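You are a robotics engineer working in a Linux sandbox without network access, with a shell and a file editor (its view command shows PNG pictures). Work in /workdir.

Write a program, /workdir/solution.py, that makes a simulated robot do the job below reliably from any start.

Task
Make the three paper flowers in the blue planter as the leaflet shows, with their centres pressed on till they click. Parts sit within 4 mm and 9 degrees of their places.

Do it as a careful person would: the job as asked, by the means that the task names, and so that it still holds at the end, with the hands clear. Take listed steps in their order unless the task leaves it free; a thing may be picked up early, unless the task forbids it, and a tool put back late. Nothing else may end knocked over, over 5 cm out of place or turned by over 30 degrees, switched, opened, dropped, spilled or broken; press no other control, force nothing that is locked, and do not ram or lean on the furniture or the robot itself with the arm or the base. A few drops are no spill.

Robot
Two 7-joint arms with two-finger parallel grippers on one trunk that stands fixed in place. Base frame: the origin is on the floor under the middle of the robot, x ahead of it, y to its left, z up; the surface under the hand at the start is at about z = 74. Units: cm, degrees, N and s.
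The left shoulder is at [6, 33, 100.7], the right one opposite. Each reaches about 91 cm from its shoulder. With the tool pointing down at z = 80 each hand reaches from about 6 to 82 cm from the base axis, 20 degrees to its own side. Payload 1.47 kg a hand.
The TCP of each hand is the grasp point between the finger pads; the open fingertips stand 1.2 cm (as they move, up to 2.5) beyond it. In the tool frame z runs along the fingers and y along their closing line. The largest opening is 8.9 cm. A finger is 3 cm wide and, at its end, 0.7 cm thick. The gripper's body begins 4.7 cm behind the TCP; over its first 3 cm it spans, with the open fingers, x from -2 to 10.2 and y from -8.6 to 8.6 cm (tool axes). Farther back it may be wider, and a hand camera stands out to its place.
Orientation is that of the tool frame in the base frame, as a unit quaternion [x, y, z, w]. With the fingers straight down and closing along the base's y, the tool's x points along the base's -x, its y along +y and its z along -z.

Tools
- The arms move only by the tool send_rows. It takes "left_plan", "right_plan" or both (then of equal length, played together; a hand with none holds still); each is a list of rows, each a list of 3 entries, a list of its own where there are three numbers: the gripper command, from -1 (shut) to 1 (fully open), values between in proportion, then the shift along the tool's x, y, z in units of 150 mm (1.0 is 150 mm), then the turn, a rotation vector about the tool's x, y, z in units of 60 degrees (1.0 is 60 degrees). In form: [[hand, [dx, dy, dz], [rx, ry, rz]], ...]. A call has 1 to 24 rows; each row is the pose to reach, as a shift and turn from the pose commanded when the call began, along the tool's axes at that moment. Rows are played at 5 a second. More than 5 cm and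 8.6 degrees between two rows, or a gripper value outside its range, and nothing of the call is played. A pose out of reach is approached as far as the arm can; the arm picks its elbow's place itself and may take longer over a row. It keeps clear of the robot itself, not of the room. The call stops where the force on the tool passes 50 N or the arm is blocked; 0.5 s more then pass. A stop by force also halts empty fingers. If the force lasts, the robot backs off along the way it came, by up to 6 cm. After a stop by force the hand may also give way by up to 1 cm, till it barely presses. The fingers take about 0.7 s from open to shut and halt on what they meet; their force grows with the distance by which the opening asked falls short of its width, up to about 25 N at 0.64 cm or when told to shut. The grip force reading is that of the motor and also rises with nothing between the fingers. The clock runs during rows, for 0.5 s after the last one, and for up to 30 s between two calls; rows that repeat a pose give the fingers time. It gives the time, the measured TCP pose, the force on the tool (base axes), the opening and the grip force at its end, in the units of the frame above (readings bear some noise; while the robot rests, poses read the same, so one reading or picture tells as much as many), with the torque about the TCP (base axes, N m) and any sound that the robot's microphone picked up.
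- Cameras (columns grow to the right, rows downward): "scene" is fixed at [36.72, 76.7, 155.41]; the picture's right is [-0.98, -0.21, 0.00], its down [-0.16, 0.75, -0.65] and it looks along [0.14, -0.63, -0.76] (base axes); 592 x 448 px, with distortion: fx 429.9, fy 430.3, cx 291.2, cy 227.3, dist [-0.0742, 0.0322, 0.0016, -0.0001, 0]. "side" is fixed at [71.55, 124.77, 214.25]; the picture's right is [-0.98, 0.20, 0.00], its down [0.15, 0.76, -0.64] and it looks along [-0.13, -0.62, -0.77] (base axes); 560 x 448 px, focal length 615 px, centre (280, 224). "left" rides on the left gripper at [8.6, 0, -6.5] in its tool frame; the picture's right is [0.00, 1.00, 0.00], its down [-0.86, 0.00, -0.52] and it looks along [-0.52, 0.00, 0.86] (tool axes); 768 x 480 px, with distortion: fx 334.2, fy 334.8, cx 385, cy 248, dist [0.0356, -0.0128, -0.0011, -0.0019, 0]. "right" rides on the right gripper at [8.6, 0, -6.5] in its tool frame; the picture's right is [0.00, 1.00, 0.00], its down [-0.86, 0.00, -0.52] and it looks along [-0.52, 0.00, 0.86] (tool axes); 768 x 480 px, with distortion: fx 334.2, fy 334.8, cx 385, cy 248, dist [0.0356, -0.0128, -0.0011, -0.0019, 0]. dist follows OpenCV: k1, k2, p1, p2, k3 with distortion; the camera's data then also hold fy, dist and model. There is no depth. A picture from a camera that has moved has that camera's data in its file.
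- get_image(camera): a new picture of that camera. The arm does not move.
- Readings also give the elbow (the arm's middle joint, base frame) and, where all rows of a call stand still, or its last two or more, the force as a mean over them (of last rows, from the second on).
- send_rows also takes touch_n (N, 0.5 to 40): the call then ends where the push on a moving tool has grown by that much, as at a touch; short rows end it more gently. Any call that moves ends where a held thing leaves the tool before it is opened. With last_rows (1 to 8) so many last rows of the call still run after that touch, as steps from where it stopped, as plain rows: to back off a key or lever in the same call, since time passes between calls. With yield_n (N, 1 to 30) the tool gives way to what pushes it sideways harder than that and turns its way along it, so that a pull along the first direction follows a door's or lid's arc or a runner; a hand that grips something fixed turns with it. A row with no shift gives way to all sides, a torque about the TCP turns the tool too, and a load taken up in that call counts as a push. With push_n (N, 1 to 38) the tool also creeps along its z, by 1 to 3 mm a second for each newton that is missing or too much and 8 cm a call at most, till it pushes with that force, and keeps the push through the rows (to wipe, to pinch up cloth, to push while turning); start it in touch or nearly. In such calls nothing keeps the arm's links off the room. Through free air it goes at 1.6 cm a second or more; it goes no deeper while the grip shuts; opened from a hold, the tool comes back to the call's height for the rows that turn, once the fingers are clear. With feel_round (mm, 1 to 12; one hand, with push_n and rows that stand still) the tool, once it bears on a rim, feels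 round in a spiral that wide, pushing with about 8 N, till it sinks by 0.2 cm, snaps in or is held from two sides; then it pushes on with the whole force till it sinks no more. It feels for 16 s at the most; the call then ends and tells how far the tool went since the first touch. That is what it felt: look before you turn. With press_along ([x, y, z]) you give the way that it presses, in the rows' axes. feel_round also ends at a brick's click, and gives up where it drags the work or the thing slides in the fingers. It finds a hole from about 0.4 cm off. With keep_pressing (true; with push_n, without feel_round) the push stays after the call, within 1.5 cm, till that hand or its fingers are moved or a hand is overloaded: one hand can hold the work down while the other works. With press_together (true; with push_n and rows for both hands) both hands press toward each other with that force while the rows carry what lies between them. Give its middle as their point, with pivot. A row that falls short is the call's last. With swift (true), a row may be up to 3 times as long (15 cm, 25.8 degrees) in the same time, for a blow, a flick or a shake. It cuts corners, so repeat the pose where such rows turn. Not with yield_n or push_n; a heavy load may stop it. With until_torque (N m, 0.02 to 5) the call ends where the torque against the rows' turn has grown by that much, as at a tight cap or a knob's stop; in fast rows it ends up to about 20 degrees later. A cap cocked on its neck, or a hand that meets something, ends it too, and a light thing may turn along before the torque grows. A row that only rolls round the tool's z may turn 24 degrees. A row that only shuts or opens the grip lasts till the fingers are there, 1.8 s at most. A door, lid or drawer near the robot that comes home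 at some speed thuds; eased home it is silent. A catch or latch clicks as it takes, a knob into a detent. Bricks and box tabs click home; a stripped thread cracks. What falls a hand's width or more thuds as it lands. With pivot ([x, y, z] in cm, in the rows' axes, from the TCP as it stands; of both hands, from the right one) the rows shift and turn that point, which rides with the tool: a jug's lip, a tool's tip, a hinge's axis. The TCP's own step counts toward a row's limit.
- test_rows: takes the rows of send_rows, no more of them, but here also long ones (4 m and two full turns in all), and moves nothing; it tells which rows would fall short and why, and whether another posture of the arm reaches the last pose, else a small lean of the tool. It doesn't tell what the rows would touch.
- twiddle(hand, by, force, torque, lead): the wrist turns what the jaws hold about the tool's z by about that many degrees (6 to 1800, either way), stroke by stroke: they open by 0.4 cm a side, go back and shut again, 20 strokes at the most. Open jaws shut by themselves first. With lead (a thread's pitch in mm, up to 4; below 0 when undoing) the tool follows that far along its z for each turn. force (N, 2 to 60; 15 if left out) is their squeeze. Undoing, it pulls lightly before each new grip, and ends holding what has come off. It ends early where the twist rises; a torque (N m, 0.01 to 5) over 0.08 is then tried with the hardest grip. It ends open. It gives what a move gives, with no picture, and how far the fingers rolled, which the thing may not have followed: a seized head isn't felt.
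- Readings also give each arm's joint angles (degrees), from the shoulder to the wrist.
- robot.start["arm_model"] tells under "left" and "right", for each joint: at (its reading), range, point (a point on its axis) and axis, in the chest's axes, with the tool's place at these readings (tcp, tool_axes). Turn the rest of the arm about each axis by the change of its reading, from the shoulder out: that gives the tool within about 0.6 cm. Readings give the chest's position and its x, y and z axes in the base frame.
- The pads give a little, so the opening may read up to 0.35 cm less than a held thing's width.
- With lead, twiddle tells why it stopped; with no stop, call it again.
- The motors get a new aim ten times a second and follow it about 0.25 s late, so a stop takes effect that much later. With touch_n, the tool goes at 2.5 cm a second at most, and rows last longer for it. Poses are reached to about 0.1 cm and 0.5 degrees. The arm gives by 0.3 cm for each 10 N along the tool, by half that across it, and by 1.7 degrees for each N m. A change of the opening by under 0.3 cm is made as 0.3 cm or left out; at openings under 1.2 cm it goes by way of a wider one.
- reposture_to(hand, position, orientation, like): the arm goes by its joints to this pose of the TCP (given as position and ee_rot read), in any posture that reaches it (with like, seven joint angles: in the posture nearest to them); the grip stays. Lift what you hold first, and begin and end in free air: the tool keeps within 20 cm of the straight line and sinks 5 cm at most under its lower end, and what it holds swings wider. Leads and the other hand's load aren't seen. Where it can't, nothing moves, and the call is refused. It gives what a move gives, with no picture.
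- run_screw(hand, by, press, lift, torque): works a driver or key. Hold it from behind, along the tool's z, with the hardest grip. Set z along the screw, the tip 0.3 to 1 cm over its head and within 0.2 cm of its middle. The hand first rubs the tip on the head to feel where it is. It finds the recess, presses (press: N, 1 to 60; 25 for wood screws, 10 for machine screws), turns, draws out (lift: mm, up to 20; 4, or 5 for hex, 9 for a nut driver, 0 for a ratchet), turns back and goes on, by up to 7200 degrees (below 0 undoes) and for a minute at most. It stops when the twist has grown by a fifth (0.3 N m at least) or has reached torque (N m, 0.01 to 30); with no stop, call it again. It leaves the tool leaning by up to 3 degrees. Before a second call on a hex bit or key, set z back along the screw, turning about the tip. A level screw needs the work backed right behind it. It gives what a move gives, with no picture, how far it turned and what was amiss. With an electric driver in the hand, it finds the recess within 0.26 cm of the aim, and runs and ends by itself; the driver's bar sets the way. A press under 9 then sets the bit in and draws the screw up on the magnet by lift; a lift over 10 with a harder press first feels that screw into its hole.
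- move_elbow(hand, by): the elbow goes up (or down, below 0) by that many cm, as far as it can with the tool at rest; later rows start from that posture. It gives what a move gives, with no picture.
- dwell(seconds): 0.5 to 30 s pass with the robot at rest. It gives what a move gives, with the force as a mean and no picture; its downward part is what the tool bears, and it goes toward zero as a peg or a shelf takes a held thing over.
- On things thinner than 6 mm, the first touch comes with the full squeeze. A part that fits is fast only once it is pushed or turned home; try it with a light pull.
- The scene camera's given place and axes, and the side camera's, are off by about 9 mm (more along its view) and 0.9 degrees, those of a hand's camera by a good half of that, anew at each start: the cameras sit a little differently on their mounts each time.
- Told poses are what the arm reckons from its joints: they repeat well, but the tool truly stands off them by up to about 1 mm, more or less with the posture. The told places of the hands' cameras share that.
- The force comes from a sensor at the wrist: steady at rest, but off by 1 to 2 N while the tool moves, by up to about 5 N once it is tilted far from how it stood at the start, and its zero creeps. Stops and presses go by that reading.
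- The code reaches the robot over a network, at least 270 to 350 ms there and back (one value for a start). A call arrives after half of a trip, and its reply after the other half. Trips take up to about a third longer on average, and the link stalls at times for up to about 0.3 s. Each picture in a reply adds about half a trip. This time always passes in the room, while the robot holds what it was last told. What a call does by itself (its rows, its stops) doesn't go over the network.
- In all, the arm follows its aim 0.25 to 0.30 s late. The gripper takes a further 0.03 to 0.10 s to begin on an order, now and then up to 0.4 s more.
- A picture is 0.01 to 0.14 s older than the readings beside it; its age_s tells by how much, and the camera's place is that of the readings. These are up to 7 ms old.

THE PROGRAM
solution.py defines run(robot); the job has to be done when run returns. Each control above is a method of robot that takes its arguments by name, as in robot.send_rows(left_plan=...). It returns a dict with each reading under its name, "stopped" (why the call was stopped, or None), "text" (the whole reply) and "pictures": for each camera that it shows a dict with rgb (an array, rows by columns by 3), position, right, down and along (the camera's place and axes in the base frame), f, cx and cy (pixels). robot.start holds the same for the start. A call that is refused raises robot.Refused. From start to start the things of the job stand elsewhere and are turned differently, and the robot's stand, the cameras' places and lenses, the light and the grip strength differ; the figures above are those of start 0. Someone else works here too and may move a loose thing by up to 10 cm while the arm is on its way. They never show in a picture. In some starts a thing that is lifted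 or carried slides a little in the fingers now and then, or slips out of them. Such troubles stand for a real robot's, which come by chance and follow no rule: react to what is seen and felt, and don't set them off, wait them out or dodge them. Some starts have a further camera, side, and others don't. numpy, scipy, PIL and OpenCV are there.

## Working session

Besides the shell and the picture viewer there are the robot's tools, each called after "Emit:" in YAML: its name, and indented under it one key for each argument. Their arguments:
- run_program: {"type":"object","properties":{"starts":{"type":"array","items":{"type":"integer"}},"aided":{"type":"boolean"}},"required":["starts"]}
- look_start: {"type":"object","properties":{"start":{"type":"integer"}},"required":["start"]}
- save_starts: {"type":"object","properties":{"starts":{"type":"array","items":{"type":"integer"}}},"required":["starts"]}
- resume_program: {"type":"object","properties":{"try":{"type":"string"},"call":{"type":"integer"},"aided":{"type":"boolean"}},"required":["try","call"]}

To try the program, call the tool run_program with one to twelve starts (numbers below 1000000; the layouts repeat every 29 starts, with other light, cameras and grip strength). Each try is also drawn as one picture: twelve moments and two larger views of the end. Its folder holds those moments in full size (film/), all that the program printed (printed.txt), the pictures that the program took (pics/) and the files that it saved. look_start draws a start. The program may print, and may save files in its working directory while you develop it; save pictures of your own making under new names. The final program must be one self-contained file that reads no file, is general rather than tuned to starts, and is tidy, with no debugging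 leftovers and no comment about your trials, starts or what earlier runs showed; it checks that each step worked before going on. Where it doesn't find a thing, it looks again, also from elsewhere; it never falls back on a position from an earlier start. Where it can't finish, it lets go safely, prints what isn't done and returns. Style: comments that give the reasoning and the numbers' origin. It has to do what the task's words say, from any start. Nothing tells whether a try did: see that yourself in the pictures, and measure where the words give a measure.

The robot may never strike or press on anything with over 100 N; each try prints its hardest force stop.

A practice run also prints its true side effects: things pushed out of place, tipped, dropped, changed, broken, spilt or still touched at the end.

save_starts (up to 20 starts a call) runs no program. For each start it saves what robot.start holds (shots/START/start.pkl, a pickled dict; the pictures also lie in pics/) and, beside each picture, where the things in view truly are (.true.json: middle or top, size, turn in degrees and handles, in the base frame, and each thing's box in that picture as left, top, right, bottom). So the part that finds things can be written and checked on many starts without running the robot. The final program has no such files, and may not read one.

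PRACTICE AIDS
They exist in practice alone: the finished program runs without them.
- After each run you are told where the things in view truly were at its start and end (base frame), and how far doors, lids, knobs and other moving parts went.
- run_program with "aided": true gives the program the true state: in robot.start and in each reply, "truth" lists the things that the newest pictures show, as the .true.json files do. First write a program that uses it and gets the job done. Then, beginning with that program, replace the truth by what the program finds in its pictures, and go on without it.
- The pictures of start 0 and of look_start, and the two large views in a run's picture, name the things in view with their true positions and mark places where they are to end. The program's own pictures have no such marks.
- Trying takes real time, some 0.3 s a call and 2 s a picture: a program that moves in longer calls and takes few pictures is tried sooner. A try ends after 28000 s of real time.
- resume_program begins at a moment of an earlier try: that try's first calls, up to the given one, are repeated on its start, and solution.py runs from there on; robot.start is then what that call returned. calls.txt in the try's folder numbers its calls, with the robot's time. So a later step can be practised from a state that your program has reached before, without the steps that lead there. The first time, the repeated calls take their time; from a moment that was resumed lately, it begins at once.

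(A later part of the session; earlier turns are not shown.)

```bash
cd /workdir/w; cat src/c_vision.py src/d_arm.py
```

```text
# ---------------------------------------------------------------- vision

CAMERA_IN_TOOL = rigid(frame((8.6, 0, -6.5), np.array([[0, 1, 0], [-0.8562, 0, -0.5166], [-0.5166, 0, 0.8562]]).T))

# Colours as (log R/G, log B/G) less those of the table in the same camera, which takes out shade
# and colour cast. Wood has several: the table, its dark grain, its glare, and the boards.
COLOURS = {"wood": [(0.0, 0.0), (0.04, -0.07), (-0.05, 0.08), (-0.10, -0.01)],
           "white": [(-0.21, 0.22)], "blue": [(-0.39, 0.39)], "pink": [(0.33, 0.46)],
           "purple": [(0.03, 0.71)], "orange": [(0.19, -0.29), (0.26, -0.45)],
           "yellow": [(-0.06, -0.63), (0.05, -0.6), (0.05, -0.42)], "green": [(-0.57, -0.27), (-0.48, -0.33)]}
# Glare pales these colours. The paler tones count only where they are much brighter than the table.
GLARE = {"white": [(-0.28, 0.3)], "yellow": [(-0.14, -0.45), (-0.22, -0.3)]}
NAMES = list(COLOURS)
# Petals tint their own shadow, and the planter's sides are as blue as its top. These are told
# from the thing by being darker than the brightest of it nearby, by this much (log).
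SHADOW = {"pink": 0.7, "orange": 0.7, "purple": 0.7, "blue": 0.5}


def chroma(rgb):
    """Per pixel: log R/G, log B/G, log G, and by how much overexposure may have cut the first."""
    r, g, b = np.moveaxis(np.log(rgb.astype(np.float32) + 4), -1, 0)
    return np.stack([r - g, b - g, g, np.float32(0.2) * (rgb[..., 0] > 248)], -1)


def colour_distances(tones):
    slack = tones[..., 3] / 2
    red, blue, dim = tones[..., 0] + slack, tones[..., 1], np.maximum(0.45 - tones[..., 2], 0) ** 2

    def squared_distance(a, b):
        return np.maximum(np.abs(red - a) - slack, 0) ** 2 + (blue - b) ** 2

    return np.sqrt([np.min([squared_distance(*tone) for tone in COLOURS[name]]
                           + [squared_distance(*tone) + dim for tone in GLARE.get(name, ())], axis=0) for name in NAMES])


def likeness(tones, colour, cell):
    """From 0 to 1: whether each pixel is nearer to this colour than to any other."""
    distances, own = colour_distances(tones), NAMES.index(colour)
    labels = distances.argmin(0)
    # Blends at an edge pass through third colours, so only those that fill some area are rivals.
    rivals = [i for i in range(len(NAMES)) if i != own
              and (NAMES[i] == "wood" or cv2.erode((labels == i).astype(np.uint8), disc(0.25 / cell)).any())]
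    lead = distances[rivals].min(0) - distances[own] + 0.12 * (colour == "green")   # blur eats into dark green
    like = np.clip(0.5 + lead / 0.12, 0, 1)
    if colour in SHADOW:
        nearby = np.ones((int(1.0 / cell) | 1,) * 2, np.uint8)
        brightest = cv2.dilate(np.where(like > 0.9, tones[..., 2], -9).astype(np.float32), nearby)
        like *= np.clip(0.5 + (tones[..., 2] - brightest + SHADOW[colour]) / 0.3, 0, 1)
    if colour == "yellow":   # a centre's bore shows as a dark spot within the yellow
        light = np.where(like > 0.5, tones[..., 2], -3).astype(np.float32)
        like *= np.clip((tones[..., 2] - cv2.morphologyEx(light, cv2.MORPH_CLOSE, disc(0.45 / cell)) + 0.6) / 0.35, 0, 1)
    return like.astype(np.float32)


def disc(radius):
    return cv2.getStructuringElement(cv2.MORPH_ELLIPSE, (2 * round(radius) + 1,) * 2)


def paint(canvas, kind, pixels, value=255):
    """Fill a shape's silhouette, given the pixels of its points."""
    for i, outline in enumerate(np.split(np.round(pixels * 8).astype(np.int32), kind.cuts)):
        cv2.fillPoly(canvas, [cv2.convexHull(outline) if i < kind.solids else outline], value, shift=3)


class View:
    """A picture of a hand camera, with the state of that hand when it was taken."""

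    def __init__(self, picture, arm):
        self.arm, self.rgb, self.gap = arm, picture["rgb"], arm.gap
        axes = np.column_stack([picture[name] for name in ("right", "down", "along")])
        self.told = rigid(frame(picture["position"], axes))
        self.focal = np.array([picture["f"], picture.get("fy", picture["f"])])
        self.centre = np.array([picture["cx"], picture["cy"]])
        self.lens = np.array(picture.get("dist", np.zeros(5)), float)
        self.size = np.array(self.rgb.shape[1::-1])
        self.load, self.hold = arm.load, arm.hold

    @property
    def camera(self):
        return shifted(self.told @ self.arm.mount, self.arm.offset)

    @property
    def tool(self):
        return shifted(self.told @ inverse(CAMERA_IN_TOOL), self.arm.offset)

    def imagined(self, tool):
        """The same camera with the tool at another pose, to tell what it would have in sight there."""
        view = copy.copy(self)
        view.told = shifted(tool, -self.arm.offset) @ CAMERA_IN_TOOL
        view.gap, view.load, view.hold = self.arm.gap, self.arm.load, self.arm.hold
        return view

    def labels(self):
        tones = chroma(cv2.GaussianBlur(self.rgb, (0, 0), 0.8)) - self.arm.table_colour
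        return colour_distances(tones).argmin(0).astype(np.uint8)

    def bare(self):
        """Where the picture shows a stretch of wood, rather than a speck of brown in something else."""
        wood = (self.labels == NAMES.index("wood")) & (chroma(self.rgb)[..., 2] > self.arm.table_colour[2] - 1.1)
        return cv2.erode(cv2.morphologyEx(wood.astype(np.uint8), cv2.MORPH_OPEN, disc(9)), disc(2)) * self.unhidden()

    def distort(self, flat):
        """Pixels of points on the camera's plane z = 1. The lens model holds only within the picture."""
        k1, k2, p1, p2, k3 = self.lens
        x, y = flat[..., 0], flat[..., 1]
        r2 = np.minimum(x * x + y * y, 2.2)
        radial = 1 + r2 * (k1 + r2 * (k2 + r2 * k3))
        bent = np.stack([x * radial + 2 * p1 * x * y + p2 * (r2 + 2 * x * x),
                         y * radial + 2 * p2 * x * y + p1 * (r2 + 2 * y * y)], -1)
        return bent * self.focal + self.centre

    def project(self, points):
        local = apply(inverse(self.camera), points)
        return self.distort(np.clip(local[..., :2] / np.maximum(local[..., 2:], 0.1), -9, 9))

    def frames(self, points):
        return np.all(np.abs(self.project(points) - self.size / 2) < self.size / 2, axis=-1)

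    def sample(self, image, pixels, blend=cv2.INTER_LINEAR):
        return cv2.remap(image, pixels.astype(np.float32), None, blend)

    def unhidden(self, shapes=()):
        """1 where neither the fingers nor these shapes (kind, pose) are, with 5 pixels to spare."""
        fingers = Kind("fingers", [corners(*box) * [1, side, 1] for box in finger_boxes(self.gap)[:4] for side in (1, -1)])
        canvas = np.zeros(self.rgb.shape[:2], np.uint8)
        for kind, pose in [(fingers, self.tool), *shapes]:
            paint(canvas, kind, self.project(apply(pose, kind.points)))
        canvas[[0, -1]] = canvas[:, [0, -1]] = 255
        return (cv2.dilate(canvas, disc(5)) == 0).astype(np.uint8)


class Patch:
    """An undistorted cut-out round a shape, with cells of a given size at the shape's distance.
    It holds how much each cell looks like the shape, to be compared with the drawn silhouette."""

    def __init__(self, view, shape, colour, pose, hidden=(), margin=0.6, cell=0.06):
        self.view, self.shape, self.cell, self.back = view, shape, cell, inverse(view.camera)
        local = apply(self.back @ pose, shape.points)
        self.scale = max(local[:, 2].mean(), 5.0) / cell
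        flat = local[:, :2] / np.maximum(local[:, 2:], 2.0) * self.scale
        edge = view.size / 2 / view.focal * self.scale
        self.corner = np.floor(np.clip(flat.min(0) - margin / cell, -edge, edge))
        far = np.clip(flat.max(0) + margin / cell, -edge, edge)
        self.width, self.height = np.maximum(far - self.corner, 2).astype(int)
        cells = grid(np.arange(self.height), np.arange(self.width))[..., ::-1]
        pixels = view.distort((cells + self.corner) / self.scale)
        smooth = cv2.GaussianBlur(view.rgb, (0, 0), max(0.6, 0.4 * view.focal[0] / self.scale))
        self.tones = chroma(view.sample(smooth, pixels)) - view.arm.table_colour
        self.weight = view.sample(view.unhidden(hidden), pixels).astype(np.float32)
        self.seen = likeness(self.tones, colour, cell) if colour else None
        self.hub = self.weight * self.draw(pose, shape.core) if shape.core else 0 * self.weight
        self.weight -= self.hub

    def cells(self, pose, points):
        local = apply(self.back @ pose, points)
        return local[:, :2] / np.maximum(local[:, 2:], 1.0) * self.scale - self.corner

    def draw(self, pose, shape=None):
        """A silhouette, drawn three times as fine for soft edges."""
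        shape = shape or self.shape
        canvas = np.zeros((3 * self.height, 3 * self.width), np.uint8)
        paint(canvas, shape, 3 * self.cells(pose, shape.points) + 1)
        if shape.blank and (inverse(self.back @ pose)[2, 3] - shape.blank.middle[2]) * shape.blank_side > 0:
            paint(canvas, shape.blank, 3 * self.cells(pose, shape.blank.points) + 1, 0)
        return cv2.resize(canvas, (self.width, self.height), interpolation=cv2.INTER_AREA) / np.float32(255)

    def difference(self, pose):
        """Drawn less seen. Blur moves all colour edges in or out a little, so an even rim is taken off."""
        drawn = self.draw(pose)
        wrong, rim = (cv2.GaussianBlur(image * self.weight, (0, 0), 1.3) for image in
                      (drawn - self.seen, cv2.morphologyEx(drawn, cv2.MORPH_GRADIENT, disc(1))))
        return wrong - rim * np.clip(np.vdot(wrong, rim) / (np.vdot(rim, rim) + 1), -0.6, 0.6)

    def areas(self, pose):
        """The areas that disagree, that are drawn and in sight, and that are drawn at all."""
        drawn = self.draw(pose)
        wrong = np.clip(2 * np.abs(self.difference(pose)) - 0.4, 0, 1) * cv2.dilate(drawn, disc(0.3 / self.cell))
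        lacking = max(0, np.sum(self.hub * (1 - 3 * self.seen)))   # a third of a hub, at least, shows its colour
        return np.array([wrong.sum() + lacking, (drawn * self.weight + self.hub).sum(), drawn.sum()]) * self.cell ** 2


def misfit(patches, pose):
    """The share of the visible silhouette that disagrees with the pictures; 1 if little is visible."""
    wrong, visible, drawn = sum(patch.areas(pose) for patch in patches)
    return wrong / visible if visible > 0.1 * drawn + 0.5 else 1.0


def fit(patches, kind, expected, spread, start=None, joint=None, rounds=10):
    """The pose whose silhouettes agree best with the patches (Gauss-Newton), and its cost. spread says how
    far off the expected pose may be, along and about the axes of joint: the shape's middle, unless given."""
    joint = expected @ frame(kind.middle) if joint is None else joint
    rest = inverse(joint) @ expected

    def posed(change):
        return joint @ frame(change[:3], rotation(change[3:])) @ rest

    def residual(change):
        # Scaled so that 10 cm of outline that lie 0.2 mm off count about as much as one spread.
        pose = posed(change)
        return np.concatenate([patch.difference(pose).ravel() * 30 * patch.cell for patch in patches] + [change / spread])

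    offset = np.eye(4) if start is None else inverse(joint) @ start @ inverse(rest)
    change = np.r_[offset[:3, 3], turn_of(offset)]
    lever = max(1.5, kind.span, kind.height / 2)
    probes = 0.7 * patches[0].cell * np.r_[np.ones(3), np.full(3, np.degrees(1 / lever))]
    now = residual(change)
    for _ in range(rounds):
        jacobian = np.column_stack([(residual(change + probe) - residual(change - probe)) / (2 * probe.sum())
                                    for probe in np.diag(probes)])
        step = -np.linalg.solve(jacobian.T @ jacobian, jacobian.T @ now)
        after, step = min(((residual(change + step * gain), step * gain) for gain in (0.4, 1.0, 2.5)),
                          key=lambda trial: norm(trial[0]))
        if norm(after) > norm(now):
            break
        now, change = after, change + step
        if np.abs(step / probes).max() < 0.1:
            break
    return rigid(posed(change)), float(now @ now)


class Map:
    """The share of the views that show each colour at the cells of a level plane."""
    CELL = 0.3
    XY = grid(np.arange(26, 104, CELL), np.arange(-78, 78, CELL))

    def __init__(self, views, z, shapes=()):
        points = np.dstack([self.XY, np.full(self.XY.shape[:2], z)])
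        self.votes = np.zeros((len(NAMES), *self.XY.shape[:2]), np.float32)
        for view in views:
            pixels = view.project(points)
            load = [(view.load.kind, view.tool @ view.hold)] if view.load else []
            labels = view.sample((view.labels + 1) * view.unhidden([*shapes, *load]), pixels, cv2.INTER_NEAREST)
            self.votes += labels == np.arange(1, len(NAMES) + 1)[:, None, None]
        self.count = self.votes.sum(0)

    def share(self, colour):
        return self.votes[NAMES.index(colour)] / np.maximum(self.count, 1)

    @classmethod
    def bare(cls, views, z):
        """The cells at this height through which some view sees wood."""
        points = np.dstack([cls.XY, np.full(cls.XY.shape[:2], z)])
        return np.any([view.sample(view.bare, view.project(points), cv2.INTER_NEAREST) for view in views], axis=0)

    @classmethod
    def footprint(cls, kind, pose, grow=0.0):
        canvas = np.zeros(cls.XY.shape[:2], np.uint8)
        paint(canvas, kind, (apply(pose, kind.points)[:, 1::-1] - cls.XY[0, 0, ::-1]) / cls.CELL)
        return cv2.dilate(canvas, disc(grow / cls.CELL)) > 0

    @classmethod
    def matches(cls, share, kind, least, most):
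        """Poses at which the shape's top view is full of the colour and a band round it is not."""
        size = int((kind.span + 2.0) / cls.CELL)
        yaws = np.arange(0, 360 / kind.folds, 60 / kind.span) if kind.folds else [0.0]
        scores = []
        for yaw in yaws:
            inside = np.zeros((2 * size + 1,) * 2, np.uint8)
            paint(inside, kind, apply(spin(yaw), kind.points)[:, 1::-1] / cls.CELL + size)
            band = cv2.dilate(inside, disc(1.8 / cls.CELL)) - cv2.dilate(inside, disc(0.3 / cls.CELL))
            scores.append(cv2.filter2D(share, -1, inside / inside.sum() - band / band.sum()))
        best, which = np.max(scores, axis=0), np.argmax(scores, axis=0)
        for _ in range(most):
            cell = np.unravel_index(best.argmax(), best.shape)
            if best[cell] < least:
                return
            yield frame((*cls.XY[cell], TABLE)) @ spin(yaws[which[cell]])
            best[norm(cls.XY - cls.XY[cell], axis=-1) < max(2.0, 0.9 * kind.span)] = 0


def find_hole(view, point):
    """The middle of the planter's dark hole near this point, on the level of the point; or None."""
    cell, size = 0.05, 44
    cells = grid(*[np.arange(-size, size + 1) * cell] * 2)
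    pixels = view.project(point + np.dstack([cells, np.zeros(cells.shape[:2])]))
    load = [(view.load.kind, view.tool @ view.hold)] if view.load else []
    unhidden = view.sample(view.unhidden(load), pixels) > 0
    blue = view.sample(view.rgb[..., 2].astype(np.float32), pixels)
    depth = blue / np.maximum(cv2.morphologyEx(cv2.blur(blue, (3, 3)), cv2.MORPH_CLOSE, disc(0.9 / cell)), 1)
    blobs, count = ndimage.label((depth < 0.62) & unhidden)
    for blob in (blobs == i + 1 for i in range(count)):
        if not 0.8 < blob.sum() * cell ** 2 < 1.5:   # the holes are 1.2 cm across
            continue
        middle = cells[blob].mean(0)
        radius = norm(cells - middle, axis=-1)
        around = (radius > 0.8) & (radius < 1.0)
        on_top = view.sample(view.labels, pixels, cv2.INTER_NEAREST)[around] == NAMES.index("blue")
        if radius[blob].max() < 0.75 and unhidden[radius < 0.8].all() and on_top.mean() > 0.6:
            dark = np.clip((0.85 - depth) / 0.3, 0, 1) * (radius < 0.8)
            return point + np.r_[np.tensordot(dark, cells, 2) / dark.sum(), 0]
    return None


# ---------------------------------------------------------------- arms

FULL_GAP = 8.9
WRIST_BEHIND = 24.7   # from the TCP back to the sixth joint, by the arm model
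REACH = 64.7          # shoulder to wrist: 64.9 at full stretch
BENT = 46.0           # with the elbow straighter than this the arm moves badly, so that is a last resort
PACE = 1.3            # cm a row: a stop comes 0.3 s late, and a blow at this pace stays well under 100 N
NEAREST = 27.0        # nearer than this the forearm folds on to the upper arm


class Arm:
    """One arm with its gripper and camera. Poses are where the camera says that the tool is."""

    def __init__(self, robot, name, readings):
        self.robot, self.name, self.readings = robot, name, readings
        self.side = 1 if name == "left" else -1
        model = robot.start["arm_model"][name]
        chest = frame(readings["chest position"], np.array(readings["chest axes"]).T)
        self.zero = np.array(model["at"])
        self.limits = np.array(model["range"]) + [6, -6]
        self.pivots = apply(chest, model["point"])
        self.axes = np.array(model["axis"]) @ chest[:3, :3].T
        self.axes /= norm(self.axes, axis=1, keepdims=True)
        self.tool = rigid(chest @ frame(model["tcp"], np.array(model["tool_axes"]).T))
        self.limits[5, 0] = 10        # at 0 the wrist's first and last joints line up, and it turns wildly
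        self.shoulder = self.pivots[0]
        self.mount = np.eye(4)        # the camera's true seat, seen from its told one
        self.offset = np.zeros(3)     # takes this arm's measurements into the frame of both
        self.error = np.eye(4)        # the tool by the camera less the tool by the joints, up to 2.5 mm
        self.table_colour = None
        self.opening = self.gap
        self.load = None              # the thing in the fingers
        self.hold = None              # its pose in the tool frame
        self.grasped = None           # the same as it was when taken, or after it last slid
        self.clicked = False          # whether a snap has been heard since this was last reset
        self.view = View(robot.start["pictures"][name], self)   # the newest picture

    @property
    def joints(self):
        return np.array(self.readings[self.name + "_joint angles"], float)

    @property
    def gap(self):
        return float(self.readings[self.name + "_finger_gap"])

    @property
    def squeeze(self):
        return float(self.readings[self.name + "_grasp_force"])

    @property
    def told(self):
        axes = Rotation.from_quat(self.readings[self.name + "_ee_rot"]).as_matrix()
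        return frame(self.readings[self.name + "_position"], axes)

    @property
    def pose(self):
        told = self.told
        return frame(told[:3, 3] + self.error[:3, 3], told[:3, :3] @ self.error[:3, :3])

    def forward(self, joints):
        """The tool's pose, and each joint's point and axis."""
        axes, point = np.eye(3), np.zeros(3)
        pivots, hinges = np.empty((7, 3)), np.empty((7, 3))
        for i, turn in enumerate(self.axes * (joints - self.zero)[:, None]):
            pivots[i], hinges[i] = axes @ self.pivots[i] + point, axes @ self.axes[i]
            axes = axes @ rotation(turn)
            point = pivots[i] - axes @ self.pivots[i]
        return frame(point, axes) @ self.tool, pivots, hinges

    def solve(self, pose):
        """Joint angles for a pose, or None. The spare freedom keeps the third and fifth joints near
        zero: the elbow then stands over the line from shoulder to wrist, not out in the room."""
        wrist = pose[:3, 3] - WRIST_BEHIND * pose[:3, 2] - self.shoulder
        if norm(wrist) > REACH + 8:   # the sixth joint lies 7.6 beside the tool's axis
            return None
        joints = np.array([-self.side * heading(wrist), 15, 0, 85, 0, 70, 0])
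        now, _, hinges = self.forward(joints)
        rest = now[:3, :3].T @ pose[:3, :3]
        roll = heading([rest[0, 0] + rest[1, 1], rest[1, 0] - rest[0, 1]])
        joints[6] = roll * np.sign(hinges[6] @ now[:3, 2])
        dislike = np.array([0, 0, 16, 0, 1, 0, 0])
        for _ in range(25):
            now, pivots, hinges = self.forward(joints)
            miss = np.r_[pose[:3, 3] - now[:3, 3], 20 * np.radians(turn_of(pose[:3, :3] @ now[:3, :3].T))]
            if np.abs(miss).max() < 0.05:
                joints[6] = wrap(joints[6])
                inside = np.all((joints > self.limits[:, 0]) & (joints < self.limits[:, 1]))
                return joints if inside and NEAREST < norm(pivots[5] - self.shoulder) < REACH else None
            jacobian = np.vstack([np.cross(hinges, now[:3, 3] - pivots).T, 20 * hinges.T])
            left, gains, right = np.linalg.svd(jacobian)
            step = np.degrees((miss @ left * gains / (gains ** 2 + 0.3)) @ right[:6])
            spare = right[6]
            step -= 0.7 * spare * (spare @ (dislike * (joints + step))) / (spare @ (dislike * spare) + 0.05)
            joints += step * min(1, 25 / np.abs(step).max())
            joints[3] = max(joints[3], 12)
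        return None

    def call(self, control, **arguments):
        try:
            reply = getattr(self.robot, control)(**arguments)
        except self.robot.Refused as refusal:
            raise Trouble(f"{control} was refused: {refusal}") from None
        self.readings.update(reply)
        self.clicked |= "snap" in str(reply.get("heard"))
        if self.load:
            self.load.pose = self.pose @ self.hold
        return reply

    def send(self, poses, **options):
        back = inverse(self.pose)
        command = float(np.clip(2 * self.opening / FULL_GAP - 1, -1, 1))
        rows = [[command, ((back @ pose)[:3, 3] / 15).tolist(), (turn_of(back @ pose) / 60).tolist()] for pose in poses]
        return self.call("send_rows", **{self.name + "_plan": rows}, **options)

    def line(self, goal, step=PACE, **options):
        """Go straight to a pose; the reply says whether something stopped the tool."""
        while True:
            start = self.pose
            way = inverse(start) @ goal
            count = int(max(norm(way[:3, 3]) / step, norm(turn_of(way)) / 4)) + 1
            reply = self.send([between(start, goal, (i + 1) / count) for i in range(min(count, 24))], **options)
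            if count <= 24 or reply["stopped"]:
                return reply

    def move(self, goal, step=PACE):
        """Go straight to a pose through what should be free air. Rows count from the pose last
        aimed at, which after a push is not where the tool is; a second go makes up for that."""
        for allowed in (0.4, 1.0):
            stopped = self.line(goal, step)["stopped"]
            if stopped:
                raise Trouble(f"the {self.name} arm was stopped: {stopped}")
            if norm(self.pose[:3, 3] - goal[:3, 3]) < allowed:
                return
        raise Trouble(f"the {self.name} arm fell short")

    def swing(self, goal, joints, splits=2):
        """Go by the joints, as long runs of rows would let the elbow drift. The robot refuses
        very wide swings, which are then made in halves."""
        axes = Rotation.from_matrix(goal[:3, :3] @ self.error[:3, :3].T)
        try:
            reply = self.call("reposture_to", hand=self.name, position=(goal[:3, 3] - self.error[:3, 3]).tolist(),
                              orientation=axes.as_quat().tolist(), like=joints.tolist())
        except Trouble:
            if not splits:
                raise
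            halfway = (self.joints + joints) / 2
            self.swing(self.forward(halfway)[0], halfway, splits - 1)
            return self.swing(goal, joints, splits - 1)
        if reply["stopped"]:
            raise Trouble(f"the {self.name} arm was stopped: {reply['stopped']}")

    def grip(self, opening):
        self.opening = opening
        self.send([self.pose] * 2)

    def look(self):
        self.view = View(self.call("get_image", camera=self.name)["pictures"][self.name], self)
        self.trust(self.view)
        return self.view

    def trust(self, view):
        """The camera's place agrees with the pictures better than the told pose of the tool does."""
        told, seen = self.told, view.tool
        self.error = frame(seen[:3, 3] - told[:3, 3], told[:3, :3].T @ seen[:3, :3])
        if self.load:
            self.load.pose = seen @ self.hold
```

```bash
cd /workdir/w; cat src/e_motion.py; sed -n 1,200p src/f_bench.py
```

```text
# ---------------------------------------------------------------- moving among things

# The rest of the hand as boxes in the tool frame, +y half: the body in three steps, the box on
# its back, the camera and the camera's stalk. Measured in the fixed cameras' pictures.
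HAND = [((-2.3, 0, -8), (2.3, 5.2, -4.7)), ((-3.0, 0, -11.5), (3.0, 5.2, -8)),
        ((-3.8, 0, -16), (3.8, 5.2, -11.5)), ((-5.5, 0, -12), (-3.2, 1.8, -8)),
        ((7.2, 0, -10), (11.3, 2.2, -5.8)), ((3.5, 0, -13.5), (8.5, 1.2, -8.5))]
LINK_RADII = np.array([9.0, 8.0, 8.0, 7.0, 5.5])
ROOMY = 2.5   # clearance for moves by the joints, whose path is known only to about 1 cm


def links(pose, pivots, hinges):
    """The arm as a chain of points: shoulder, elbow, both ends of the forearm, and down the wrist."""
    forearm = hinges[4] * (hinges[4] @ (pivots[5] - pivots[3]))
    return np.vstack([pivots[0], pivots[3], pivots[5] - forearm, pivots[5], apply(pose, [(0, 0, -25), (0, 0, -19)])])


def box_distance(points, boxes):
    low, high = np.array(boxes, float).transpose(1, 0, 2)
    outside = np.maximum(np.maximum(low - points[:, None], points[:, None] - high), 0)
    return np.sqrt((outside ** 2).sum(-1).min(initial=1e4))


def clearance(arm, pose, joints, gap, cloud, mate=None, load=None):
    """How far the arm, hand and load (kind, pose in the tool) stay from a cloud of points and the table.
    The points of mate, the flower that is being worked on, do not count against pads and load."""
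    boxes = finger_boxes(gap) + HAND
    back = inverse(pose)

    def near(points):
        local = apply(back, points)
        local = local[norm(local - [1, 0, -5], axis=1) < 19]
        local[:, 1] = np.abs(local[:, 1])
        return local

    room = box_distance(near(cloud), boxes)
    if mate is not None:   # it is centred between the fingers, so less room will do
        room = min(room, box_distance(near(mate), boxes[2:]) + 0.7)
    lowest = np.array(boxes[2:], float).mean(1) @ (pose[2, :3] * [1, 0, 1]) + pose[2, 3] - np.array(
        [np.abs(pose[2, :3]) @ [(b[0] - a[0]) / 2, b[1], (b[2] - a[2]) / 2] for a, b in boxes[2:]])
    room = min(room, lowest.min() - TABLE - BOARD)
    if load:
        kind, hold = load
        local = apply(inverse(pose @ hold), cloud) - UP * kind.height / 2
        beside = np.maximum(norm(local[:, :2], axis=1) - kind.span, 0)
        room = min(room, np.hypot(beside, np.maximum(np.abs(local[:, 2]) - kind.height / 2, 0)).min())
    chain = links(*arm.forward(joints))
    for start, end, radius in zip(chain, chain[1:], LINK_RADII):
        way, points = end - start, cloud - start
        along = np.clip(points @ way / (way @ way), 0, 1)
        room = min(room, np.sqrt(((points - along[:, None] * way) ** 2).sum(1).min()) - radius)
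    return min(room, (chain[2:, 2] - LINK_RADII[1:]).min() - TABLE - BOARD)


def arm_cloud(arm, joints):
    """An arm at rest, as points that the other arm must keep clear of."""
    pose, *hinges = arm.forward(joints)
    chain = links(pose, *hinges)
    ball = lathe((0.7, -0.7), (1, 0), (0.7, 0.7))[::3]
    skin = [start + (end - start) * part + ball * radius for start, end, radius in zip(chain, chain[1:], LINK_RADII)
            for part in np.linspace(0, 1, int(norm(end - start) / 7) + 2)]
    hand = np.vstack([corners(*box) * [1, side, 1] for box in finger_boxes(arm.gap) + HAND for side in (1, -1)])
    return np.vstack(skin + [apply(pose, hand)])


class Route:
    """Plans one arm's way among fixed points, with the opening and the load that it has now."""

    def __init__(self, arm, cloud, margin=ROOMY):
        self.arm, self.cloud, self.margin = arm, cloud, margin
        self.load = (arm.load.kind, arm.hold) if arm.load else None

    def room(self, pose, joints):
        """Clearance, counting the table and the pegs on the boards against fingertips and load too."""
        ends = apply(pose, corners(*finger_boxes(self.arm.gap)[0]) * [1, 0, 1])
        if self.load:
            ends = np.vstack([ends, apply(pose @ self.load[1], self.load[0].points)])
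        return min(clearance(self.arm, pose, joints, self.arm.gap, self.cloud, load=self.load),
                   ends[:, 2].min() - TABLE - BOARD)

    def roomy(self, pose, least):
        joints = self.arm.solve(pose)
        return joints is not None and joints[3] > BENT and self.room(pose, joints) > least

    def ladder(self, pose, joints, retreat=False):
        """Roomy places (pose, joints, corners of the way there) on the way up from a pose. The way bends where
        the reach ends or something overhangs, towards the shoulder if it can; in a retreat it does so at once."""
        least = min(self.room(pose, joints) - 0.3, 1.0)
        inwards = heading(self.arm.shoulder - pose[:3, 3])
        bends = [np.zeros(3)] + [apply(spin(inwards + turn), (far, 0, 0))
                                 for turn in (0, 180, 45, -45, 90, -90, 135, -135) for far in (1.5, 3)]
        bends = bends[2:3] * retreat + bends
        rungs, way, last = [], [pose], None
        for _ in range(10):
            if self.room(pose, joints) > self.margin:
                rungs.append((pose, joints, way))
            for bend in bends:
                higher = shifted(pose, 3 * UP + bend)
                solved = self.arm.solve(higher)
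                if solved is not None and solved[3] > min(joints[3], BENT) and self.room(higher, solved) > least:
                    pose, joints, way, last = higher, solved, way[:-1 if bend is last else None] + [higher], bend
                    break
            else:
                break
        return rungs

    def leads_out(self, pose):
        """Whether there is a way up from a pose to the free air over the flowers."""
        return any(rung[0][2, 3] > TABLE + 12 for rung in self.ladder(pose, self.arm.solve(pose)))

    def free(self, start, end):
        """Whether the way by the joints is roomy, and sags less than the 5 cm that the robot allows."""
        count = int(np.abs((end[1] - start[1]) * [1, 1, 0.7, 0.8, 0.5, 0.5, 0.25]).max() / 3) + 2
        floor = min(start[0][2, 3], end[0][2, 3]) - 4
        for part in sorted(np.arange(1, count) / count, key=lambda part: abs(part - 0.5)):
            joints = start[1] + (end[1] - start[1]) * part
            pose = self.arm.forward(joints)[0]
            if pose[2, 3] < floor or self.room(pose, joints) < self.margin:
                return False
        return True

    def straight(self, goal):
        """Whether a nearby pose can be reached on a straight line, in the posture that the arm has."""
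        start, joints = self.arm.pose, self.arm.joints
        way = inverse(start) @ goal
        length, turn = norm(way[:3, 3]), norm(turn_of(way))
        if length > 22 or turn > 35:
            return False
        least = np.clip(self.room(start, joints) - 0.3, 0.3, 1.0)
        for part in np.linspace(0, 1, int(length / 1.5 + turn / 8) + 2)[1:]:
            pose, before = between(start, goal, part), joints
            joints = self.arm.solve(pose)
            if joints is None or np.abs(joints - before).max() > 30 or self.room(pose, joints) < least:
                return False
        return True

    def plan(self, goal, start=None):
        """The lowest pair of rungs, over the start (pose, joints) and over the goal, with a free way between."""
        joints = self.arm.solve(goal)
        if joints is None or self.room(goal, joints) < -0.3:
            return None
        for retreat in (False, True):
            pairs = itertools.product(enumerate(self.ladder(*(start or (self.arm.pose, self.arm.joints)), retreat)),
                                      enumerate(self.ladder(goal, joints, retreat)))
            for (_, first), (_, last) in sorted(pairs, key=lambda pair: pair[0][0] + pair[1][0]):
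                if self.free(first, last):
                    return first, last
        return None

    def follow(self, goal):
        """Go to the goal; False if there is no way."""
        if self.straight(goal):
            self.arm.move(goal)
            return True
        for _ in range(4):
            plan = self.plan(goal)
            if plan is None:
                return False
            start, end = plan
            if len(start[2]) == 1:
                self.arm.swing(*end[:2])
                for pose in end[2][-2::-1]:
                    self.arm.move(pose)
                return True
            for pose in start[2][1:]:   # then plan again, from the posture that the arm has chosen
                self.arm.move(pose)
        return False


# ---------------------------------------------------------------- the table and what is on it

KIT = {(SHORT, "green"): 2, (TALL, "green"): 1, (LEAF, "green"): 3, (LARGE, "pink"): 2, (LARGE, "purple"): 1,
       (SMALL, "white"): 2, (SMALL, "orange"): 1, (CENTRE, "yellow"): 3}

# How far a thing may be from where it is expected: along its x, y, z, and about them.
ROUGH = np.array([1, 1, 1, 25, 25, 25.0])
LOOSE = np.array([0.5, 0.5, 0.3, 5, 5, 10.0])
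STANDING = np.array([0.5, 0.5, 0.05, 0.5, 0.5, 1.0])
LEVEL = np.array([0.7, 0.7, 0.5, 0.1, 0.1, 10.0])
MISFIT = 0.3   # right poses leave a tenth or so of the silhouette unexplained, wrong ones over a third


def aimed(point, axes, sight):
    """The tool pose with these axes that has a point at this place in its camera's frame."""
    return frame(point - axes @ apply(CAMERA_IN_TOOL, sight), axes)


class Bench:
    """What is known of the table, and the means to look at it."""

    def __init__(self, robot):
        readings = dict(robot.start)
        self.arms = [Arm(robot, name, readings) for name in ("right", "left")]
        self.planter = Thing(PLANTER, "pale blue", np.eye(4))
        self.things = []
        # Until the table has been seen, the hands stay higher than a stem in its socket.
        self.room = grid(np.arange(48, 100, 3.0), np.arange(-70, 70, 3.0), [TABLE + 19]).reshape(-1, 3)

    def other(self, arm):
        return self.arms[arm is self.arms[0]]

    def home(self, arm):
        """High in front of its own shoulder, out of the other arm's way."""
        return frame((arm.shoulder[0] + 26, arm.shoulder[1] + 2 * arm.side, TABLE + 28), leaning(180, 0))

    def cloud(self, arm, without=(), parked=True):
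        """Everything that this arm must not touch, with the other arm at home or where it is now."""
        other = self.other(arm)
        return np.vstack([self.room, arm_cloud(other, other.solve(self.home(other)) if parked else other.joints)]
                         + [thing.cloud for thing in self.things if thing is not arm.load and thing not in without])

    def forget(self, thing):
        self.things.remove(thing)

    def dropped(self, arm):
        """Whether the load is gone: the fingers have shut fully or, from a light hold, press on nothing."""
        if arm.load is None or (arm.squeeze > 0.6 if arm.load.capsized else arm.gap > 0.25):
            return False
        print(f"The {arm.load} slipped from the fingers.")
        self.forget(arm.load)
        arm.load = None
        return True

    def check_grip(self, arm):
        if self.dropped(arm):
            raise Trouble("the hand is empty")

    def park(self, arm):
        """Take an arm home, with less room than usual rather than not at all."""
        if norm(arm.pose - self.home(arm)) > 1:
            cloud = self.cloud(arm, parked=False)
            if not any(Route(arm, cloud, margin).follow(self.home(arm)) for margin in (ROOMY, ROOMY / 2)):
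                raise Trouble(f"no way home for the {arm.name} arm")

    def reach(self, arm, goal):
        """Bring an arm to a pose, by way of its home if need be; False if there is no way."""
        self.park(self.other(arm))
        route, home = Route(arm, self.cloud(arm)), self.home(arm)
        there = route.follow(goal)
        if not there and route.plan(goal, (home, arm.solve(home))):
            self.park(arm)
            there = route.follow(goal)
        self.check_grip(arm)
        return there

    def travel(self, arm, goal):
        if not self.reach(arm, goal):
            raise Trouble(f"no free way for the {arm.name} arm")

    def visit(self, arm, choices):
        """For each list of poses, take a picture from the first one that the arm can get to."""
        route, views = Route(arm, self.cloud(arm)), []
        for poses in choices:
            if any(route.roomy(pose, ROOMY) and self.reach(arm, pose) for pose in poses):
                views.append(arm.look())
        return views

    def far_side(self, arm, point):
        """The yaw that puts the camera on the side away from the shoulder, the middle of the wrist's range."""
        return heading(point - arm.shoulder) + 180

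    def overview(self, arm, shift=0):
        """Pictures straight down from 38 cm, each 85 cm wide, over this arm's half of the table.
        The last is from home: it shows the near edge, which the fingers hide in the others."""
        points = [np.array([x + shift, (y + shift) * arm.side, TABLE + 27])
                  for x, y in ((48, 8), (72, 14), (70, 38), (54, 46), (46, 30))]
        return self.visit(arm, [[frame(point + lift * UP, leaning(self.far_side(arm, point), pitch))
                                 for lift in (0, 4) for pitch in (-35, -25, -45)] for point in points] + [[self.home(arm)]])

    def circle_planter(self, arm):
        """Seven pictures of the planter's holes, with the hand turned in as different ways as it can be."""
        route, top = Route(arm, self.cloud(arm)), self.hole(0)
        poses = []
        for turn, pitch in itertools.product(range(-135, 136, 15), (-55, -30, -5)):
            axes = leaning(self.far_side(arm, top) + turn, pitch)
            choices = (aimed(top, axes, (0, -0.2 * distance, distance)) for distance in (27, 31, 35, 39))
            poses += [(turn, pose) for pose in itertools.islice((p for p in choices if route.roomy(p, ROOMY)), 1)]
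        chosen = poses[:1]
        while len(chosen) < min(7, len(poses)):
            chosen.append(max(poses, key=lambda new: min(norm(new[1][:3, :3] - old[:3, :3]) for _, old in chosen)))
        return self.visit(arm, [[pose] for _, pose in sorted(chosen, key=lambda choice: choice[0])])

    def viewpoints(self, arm, thing, axes):
        """Two tool poses with these axes from which a thing shows well from different sides; or none.
        They are 17 cm from it if there is room, as from there the least of it is hidden."""
        route, marks = Route(arm, self.cloud(arm)), apply(thing.pose, thing.kind.marks)
        options, slant = [], 0.55 if thing.kind in STEMS else 0.38   # from straight above, a stem shows little
        for distance in (17, 20, 24, 28, 33):
            for sight in circle(slant * distance, distance, 12):
                pose = aimed(marks.mean(0), axes, sight)
                view = arm.view.imagined(pose)
                shown = view.sample(view.unhidden(self.hiders(thing, view)), view.project(marks)[None]).mean()
                if shown > 0.6 and route.roomy(pose, 1.3):
                    options.append((shown - 0.02 * distance, sight / distance, pose))
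            if sum(worth > 0.9 - 0.02 * distance for worth, *_ in options) > 4:
                break
        pairs = [(a[0] + b[0] + min(norm(a[1] - b[1]), 0.7), a[2], b[2])
                 for a, b in itertools.combinations(options, 2) if norm(a[1] - b[1]) > 0.3]
        return max(pairs, key=lambda pair: pair[0], default=())[1:]

    def sightings(self, arm, thing, axes):
        """Pairs of pictures of a thing from above, each from other places. The first is taken by this arm, with
        the hand turned as it will be for the work, if that can be done: the errors of that posture then cancel."""
        yaw = heading(axes[:, 1]) - 90
        turns = (0, 35, -35, 70, -70, 120, -120, 180)
        for arm, pitches in itertools.product((arm, self.other(arm)), ((-35, -15), (-55, 5))):
            for turn, pitch in itertools.product(turns, pitches):
                poses = sorted(self.viewpoints(arm, thing, leaning(yaw + turn, pitch)), key=lambda pose: norm(pose - arm.pose))
                views = [arm.look() for pose in poses if self.reach(arm, pose)]
                if len(views) == 2:
                    yield views
        raise Trouble(f"no place from which to look at the {thing}")

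    def stereo(self, arm, thing, axes):
        return next(self.sightings(arm, thing, axes))

    def hole(self, along):
        return apply(self.planter.pose, (along, 0, PLANTER.height))

    def measure_table_colour(self, arm, views):
        points = grid(np.arange(30, 75.0), np.arange(-45, 45.0), [TABLE])[:, :, 0]
        tones = np.vstack([chroma(view.sample(view.rgb, view.project(points)))
                           [view.sample(view.unhidden(), view.project(points)) > 0] for view in views])
        middle = np.median(tones, axis=0)
        table = (norm(tones[:, :2] - middle[:2], axis=1) < 0.15) & (np.abs(tones[:, 2] - middle[2] + 0.2) < 0.4)
        arm.table_colour = np.median(tones[table], axis=0) * np.float32([1, 1, 1, 0])

    def calibrate(self, arm, views):
        """Bundle adjustment of the camera's seat and the planter's place on the holes seen from all round."""
        for _ in range(2):   # the second pass finds the holes that the first, rough seat missed
            found = [(view, along, find_hole(view, self.hole(along))) for view in views for along in HOLES]
            found = [(view, along, view.project(point)) for view, along, point in found if point is not None]
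            if len(found) < 10:
                return False
            before = self.planter.pose

            def residual(values):
                arm.mount = frame(values[:3], rotation(values[3:6]))
                arm.offset = UP * values[6]
                self.planter.pose = before @ frame((*values[7:9], 0)) @ spin(values[9])
                misses = [view.project(self.hole(along)) - pixel for view, along, pixel in found]
                return np.concatenate([*misses, values[:6] * 0.4])   # the seat is off by some 6 mm and 0.6 degrees

            result = least_squares(residual, np.zeros(10), loss="soft_l1", f_scale=0.5)
            misses = residual(result.x)[:-6]
        arm.trust(arm.look())
        return np.percentile(np.abs(misses), 85) < 0.8

    def hiders(self, thing, view):
        """The shapes (kind, pose) that may stand before a thing in a view, or be mistaken for it."""
        return [(other.shape, view.tool @ view.hold if other is view.load else other.pose)
                for other in self.things if other is not thing
                and (other is view.load or other.colour == thing.colour
                     or other.top > thing.top + 0.4 and thing is not view.load)]

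    def patches(self, thing, views, margin=0.6, cell=0.06):
        return [Patch(view, thing.shape, thing.colour, thing.pose, self.hiders(thing, view), margin, cell)
                for view in views]

    def best_patches(self, thing, views, count=4, **options):
        """The cut-outs of the views that show the thing wholly and from near."""
        patches = self.patches(thing, [view for view in views if view.frames(thing.middle)], **options)
        worth = []
        for patch in patches:
            drawn = patch.draw(thing.pose)
            weight = patch.weight + patch.hub
            seen = (patch.seen * weight * cv2.dilate(drawn, disc(0.6 / patch.cell))).sum()
            shown = min((drawn * weight).sum(), 1.3 * seen) / (drawn.sum() + 1) * patch.view.frames(thing.cloud).mean()
            worth.append(shown ** 3 / norm(patch.view.camera[:3, 3] - thing.middle) * (shown > 0.4))
```

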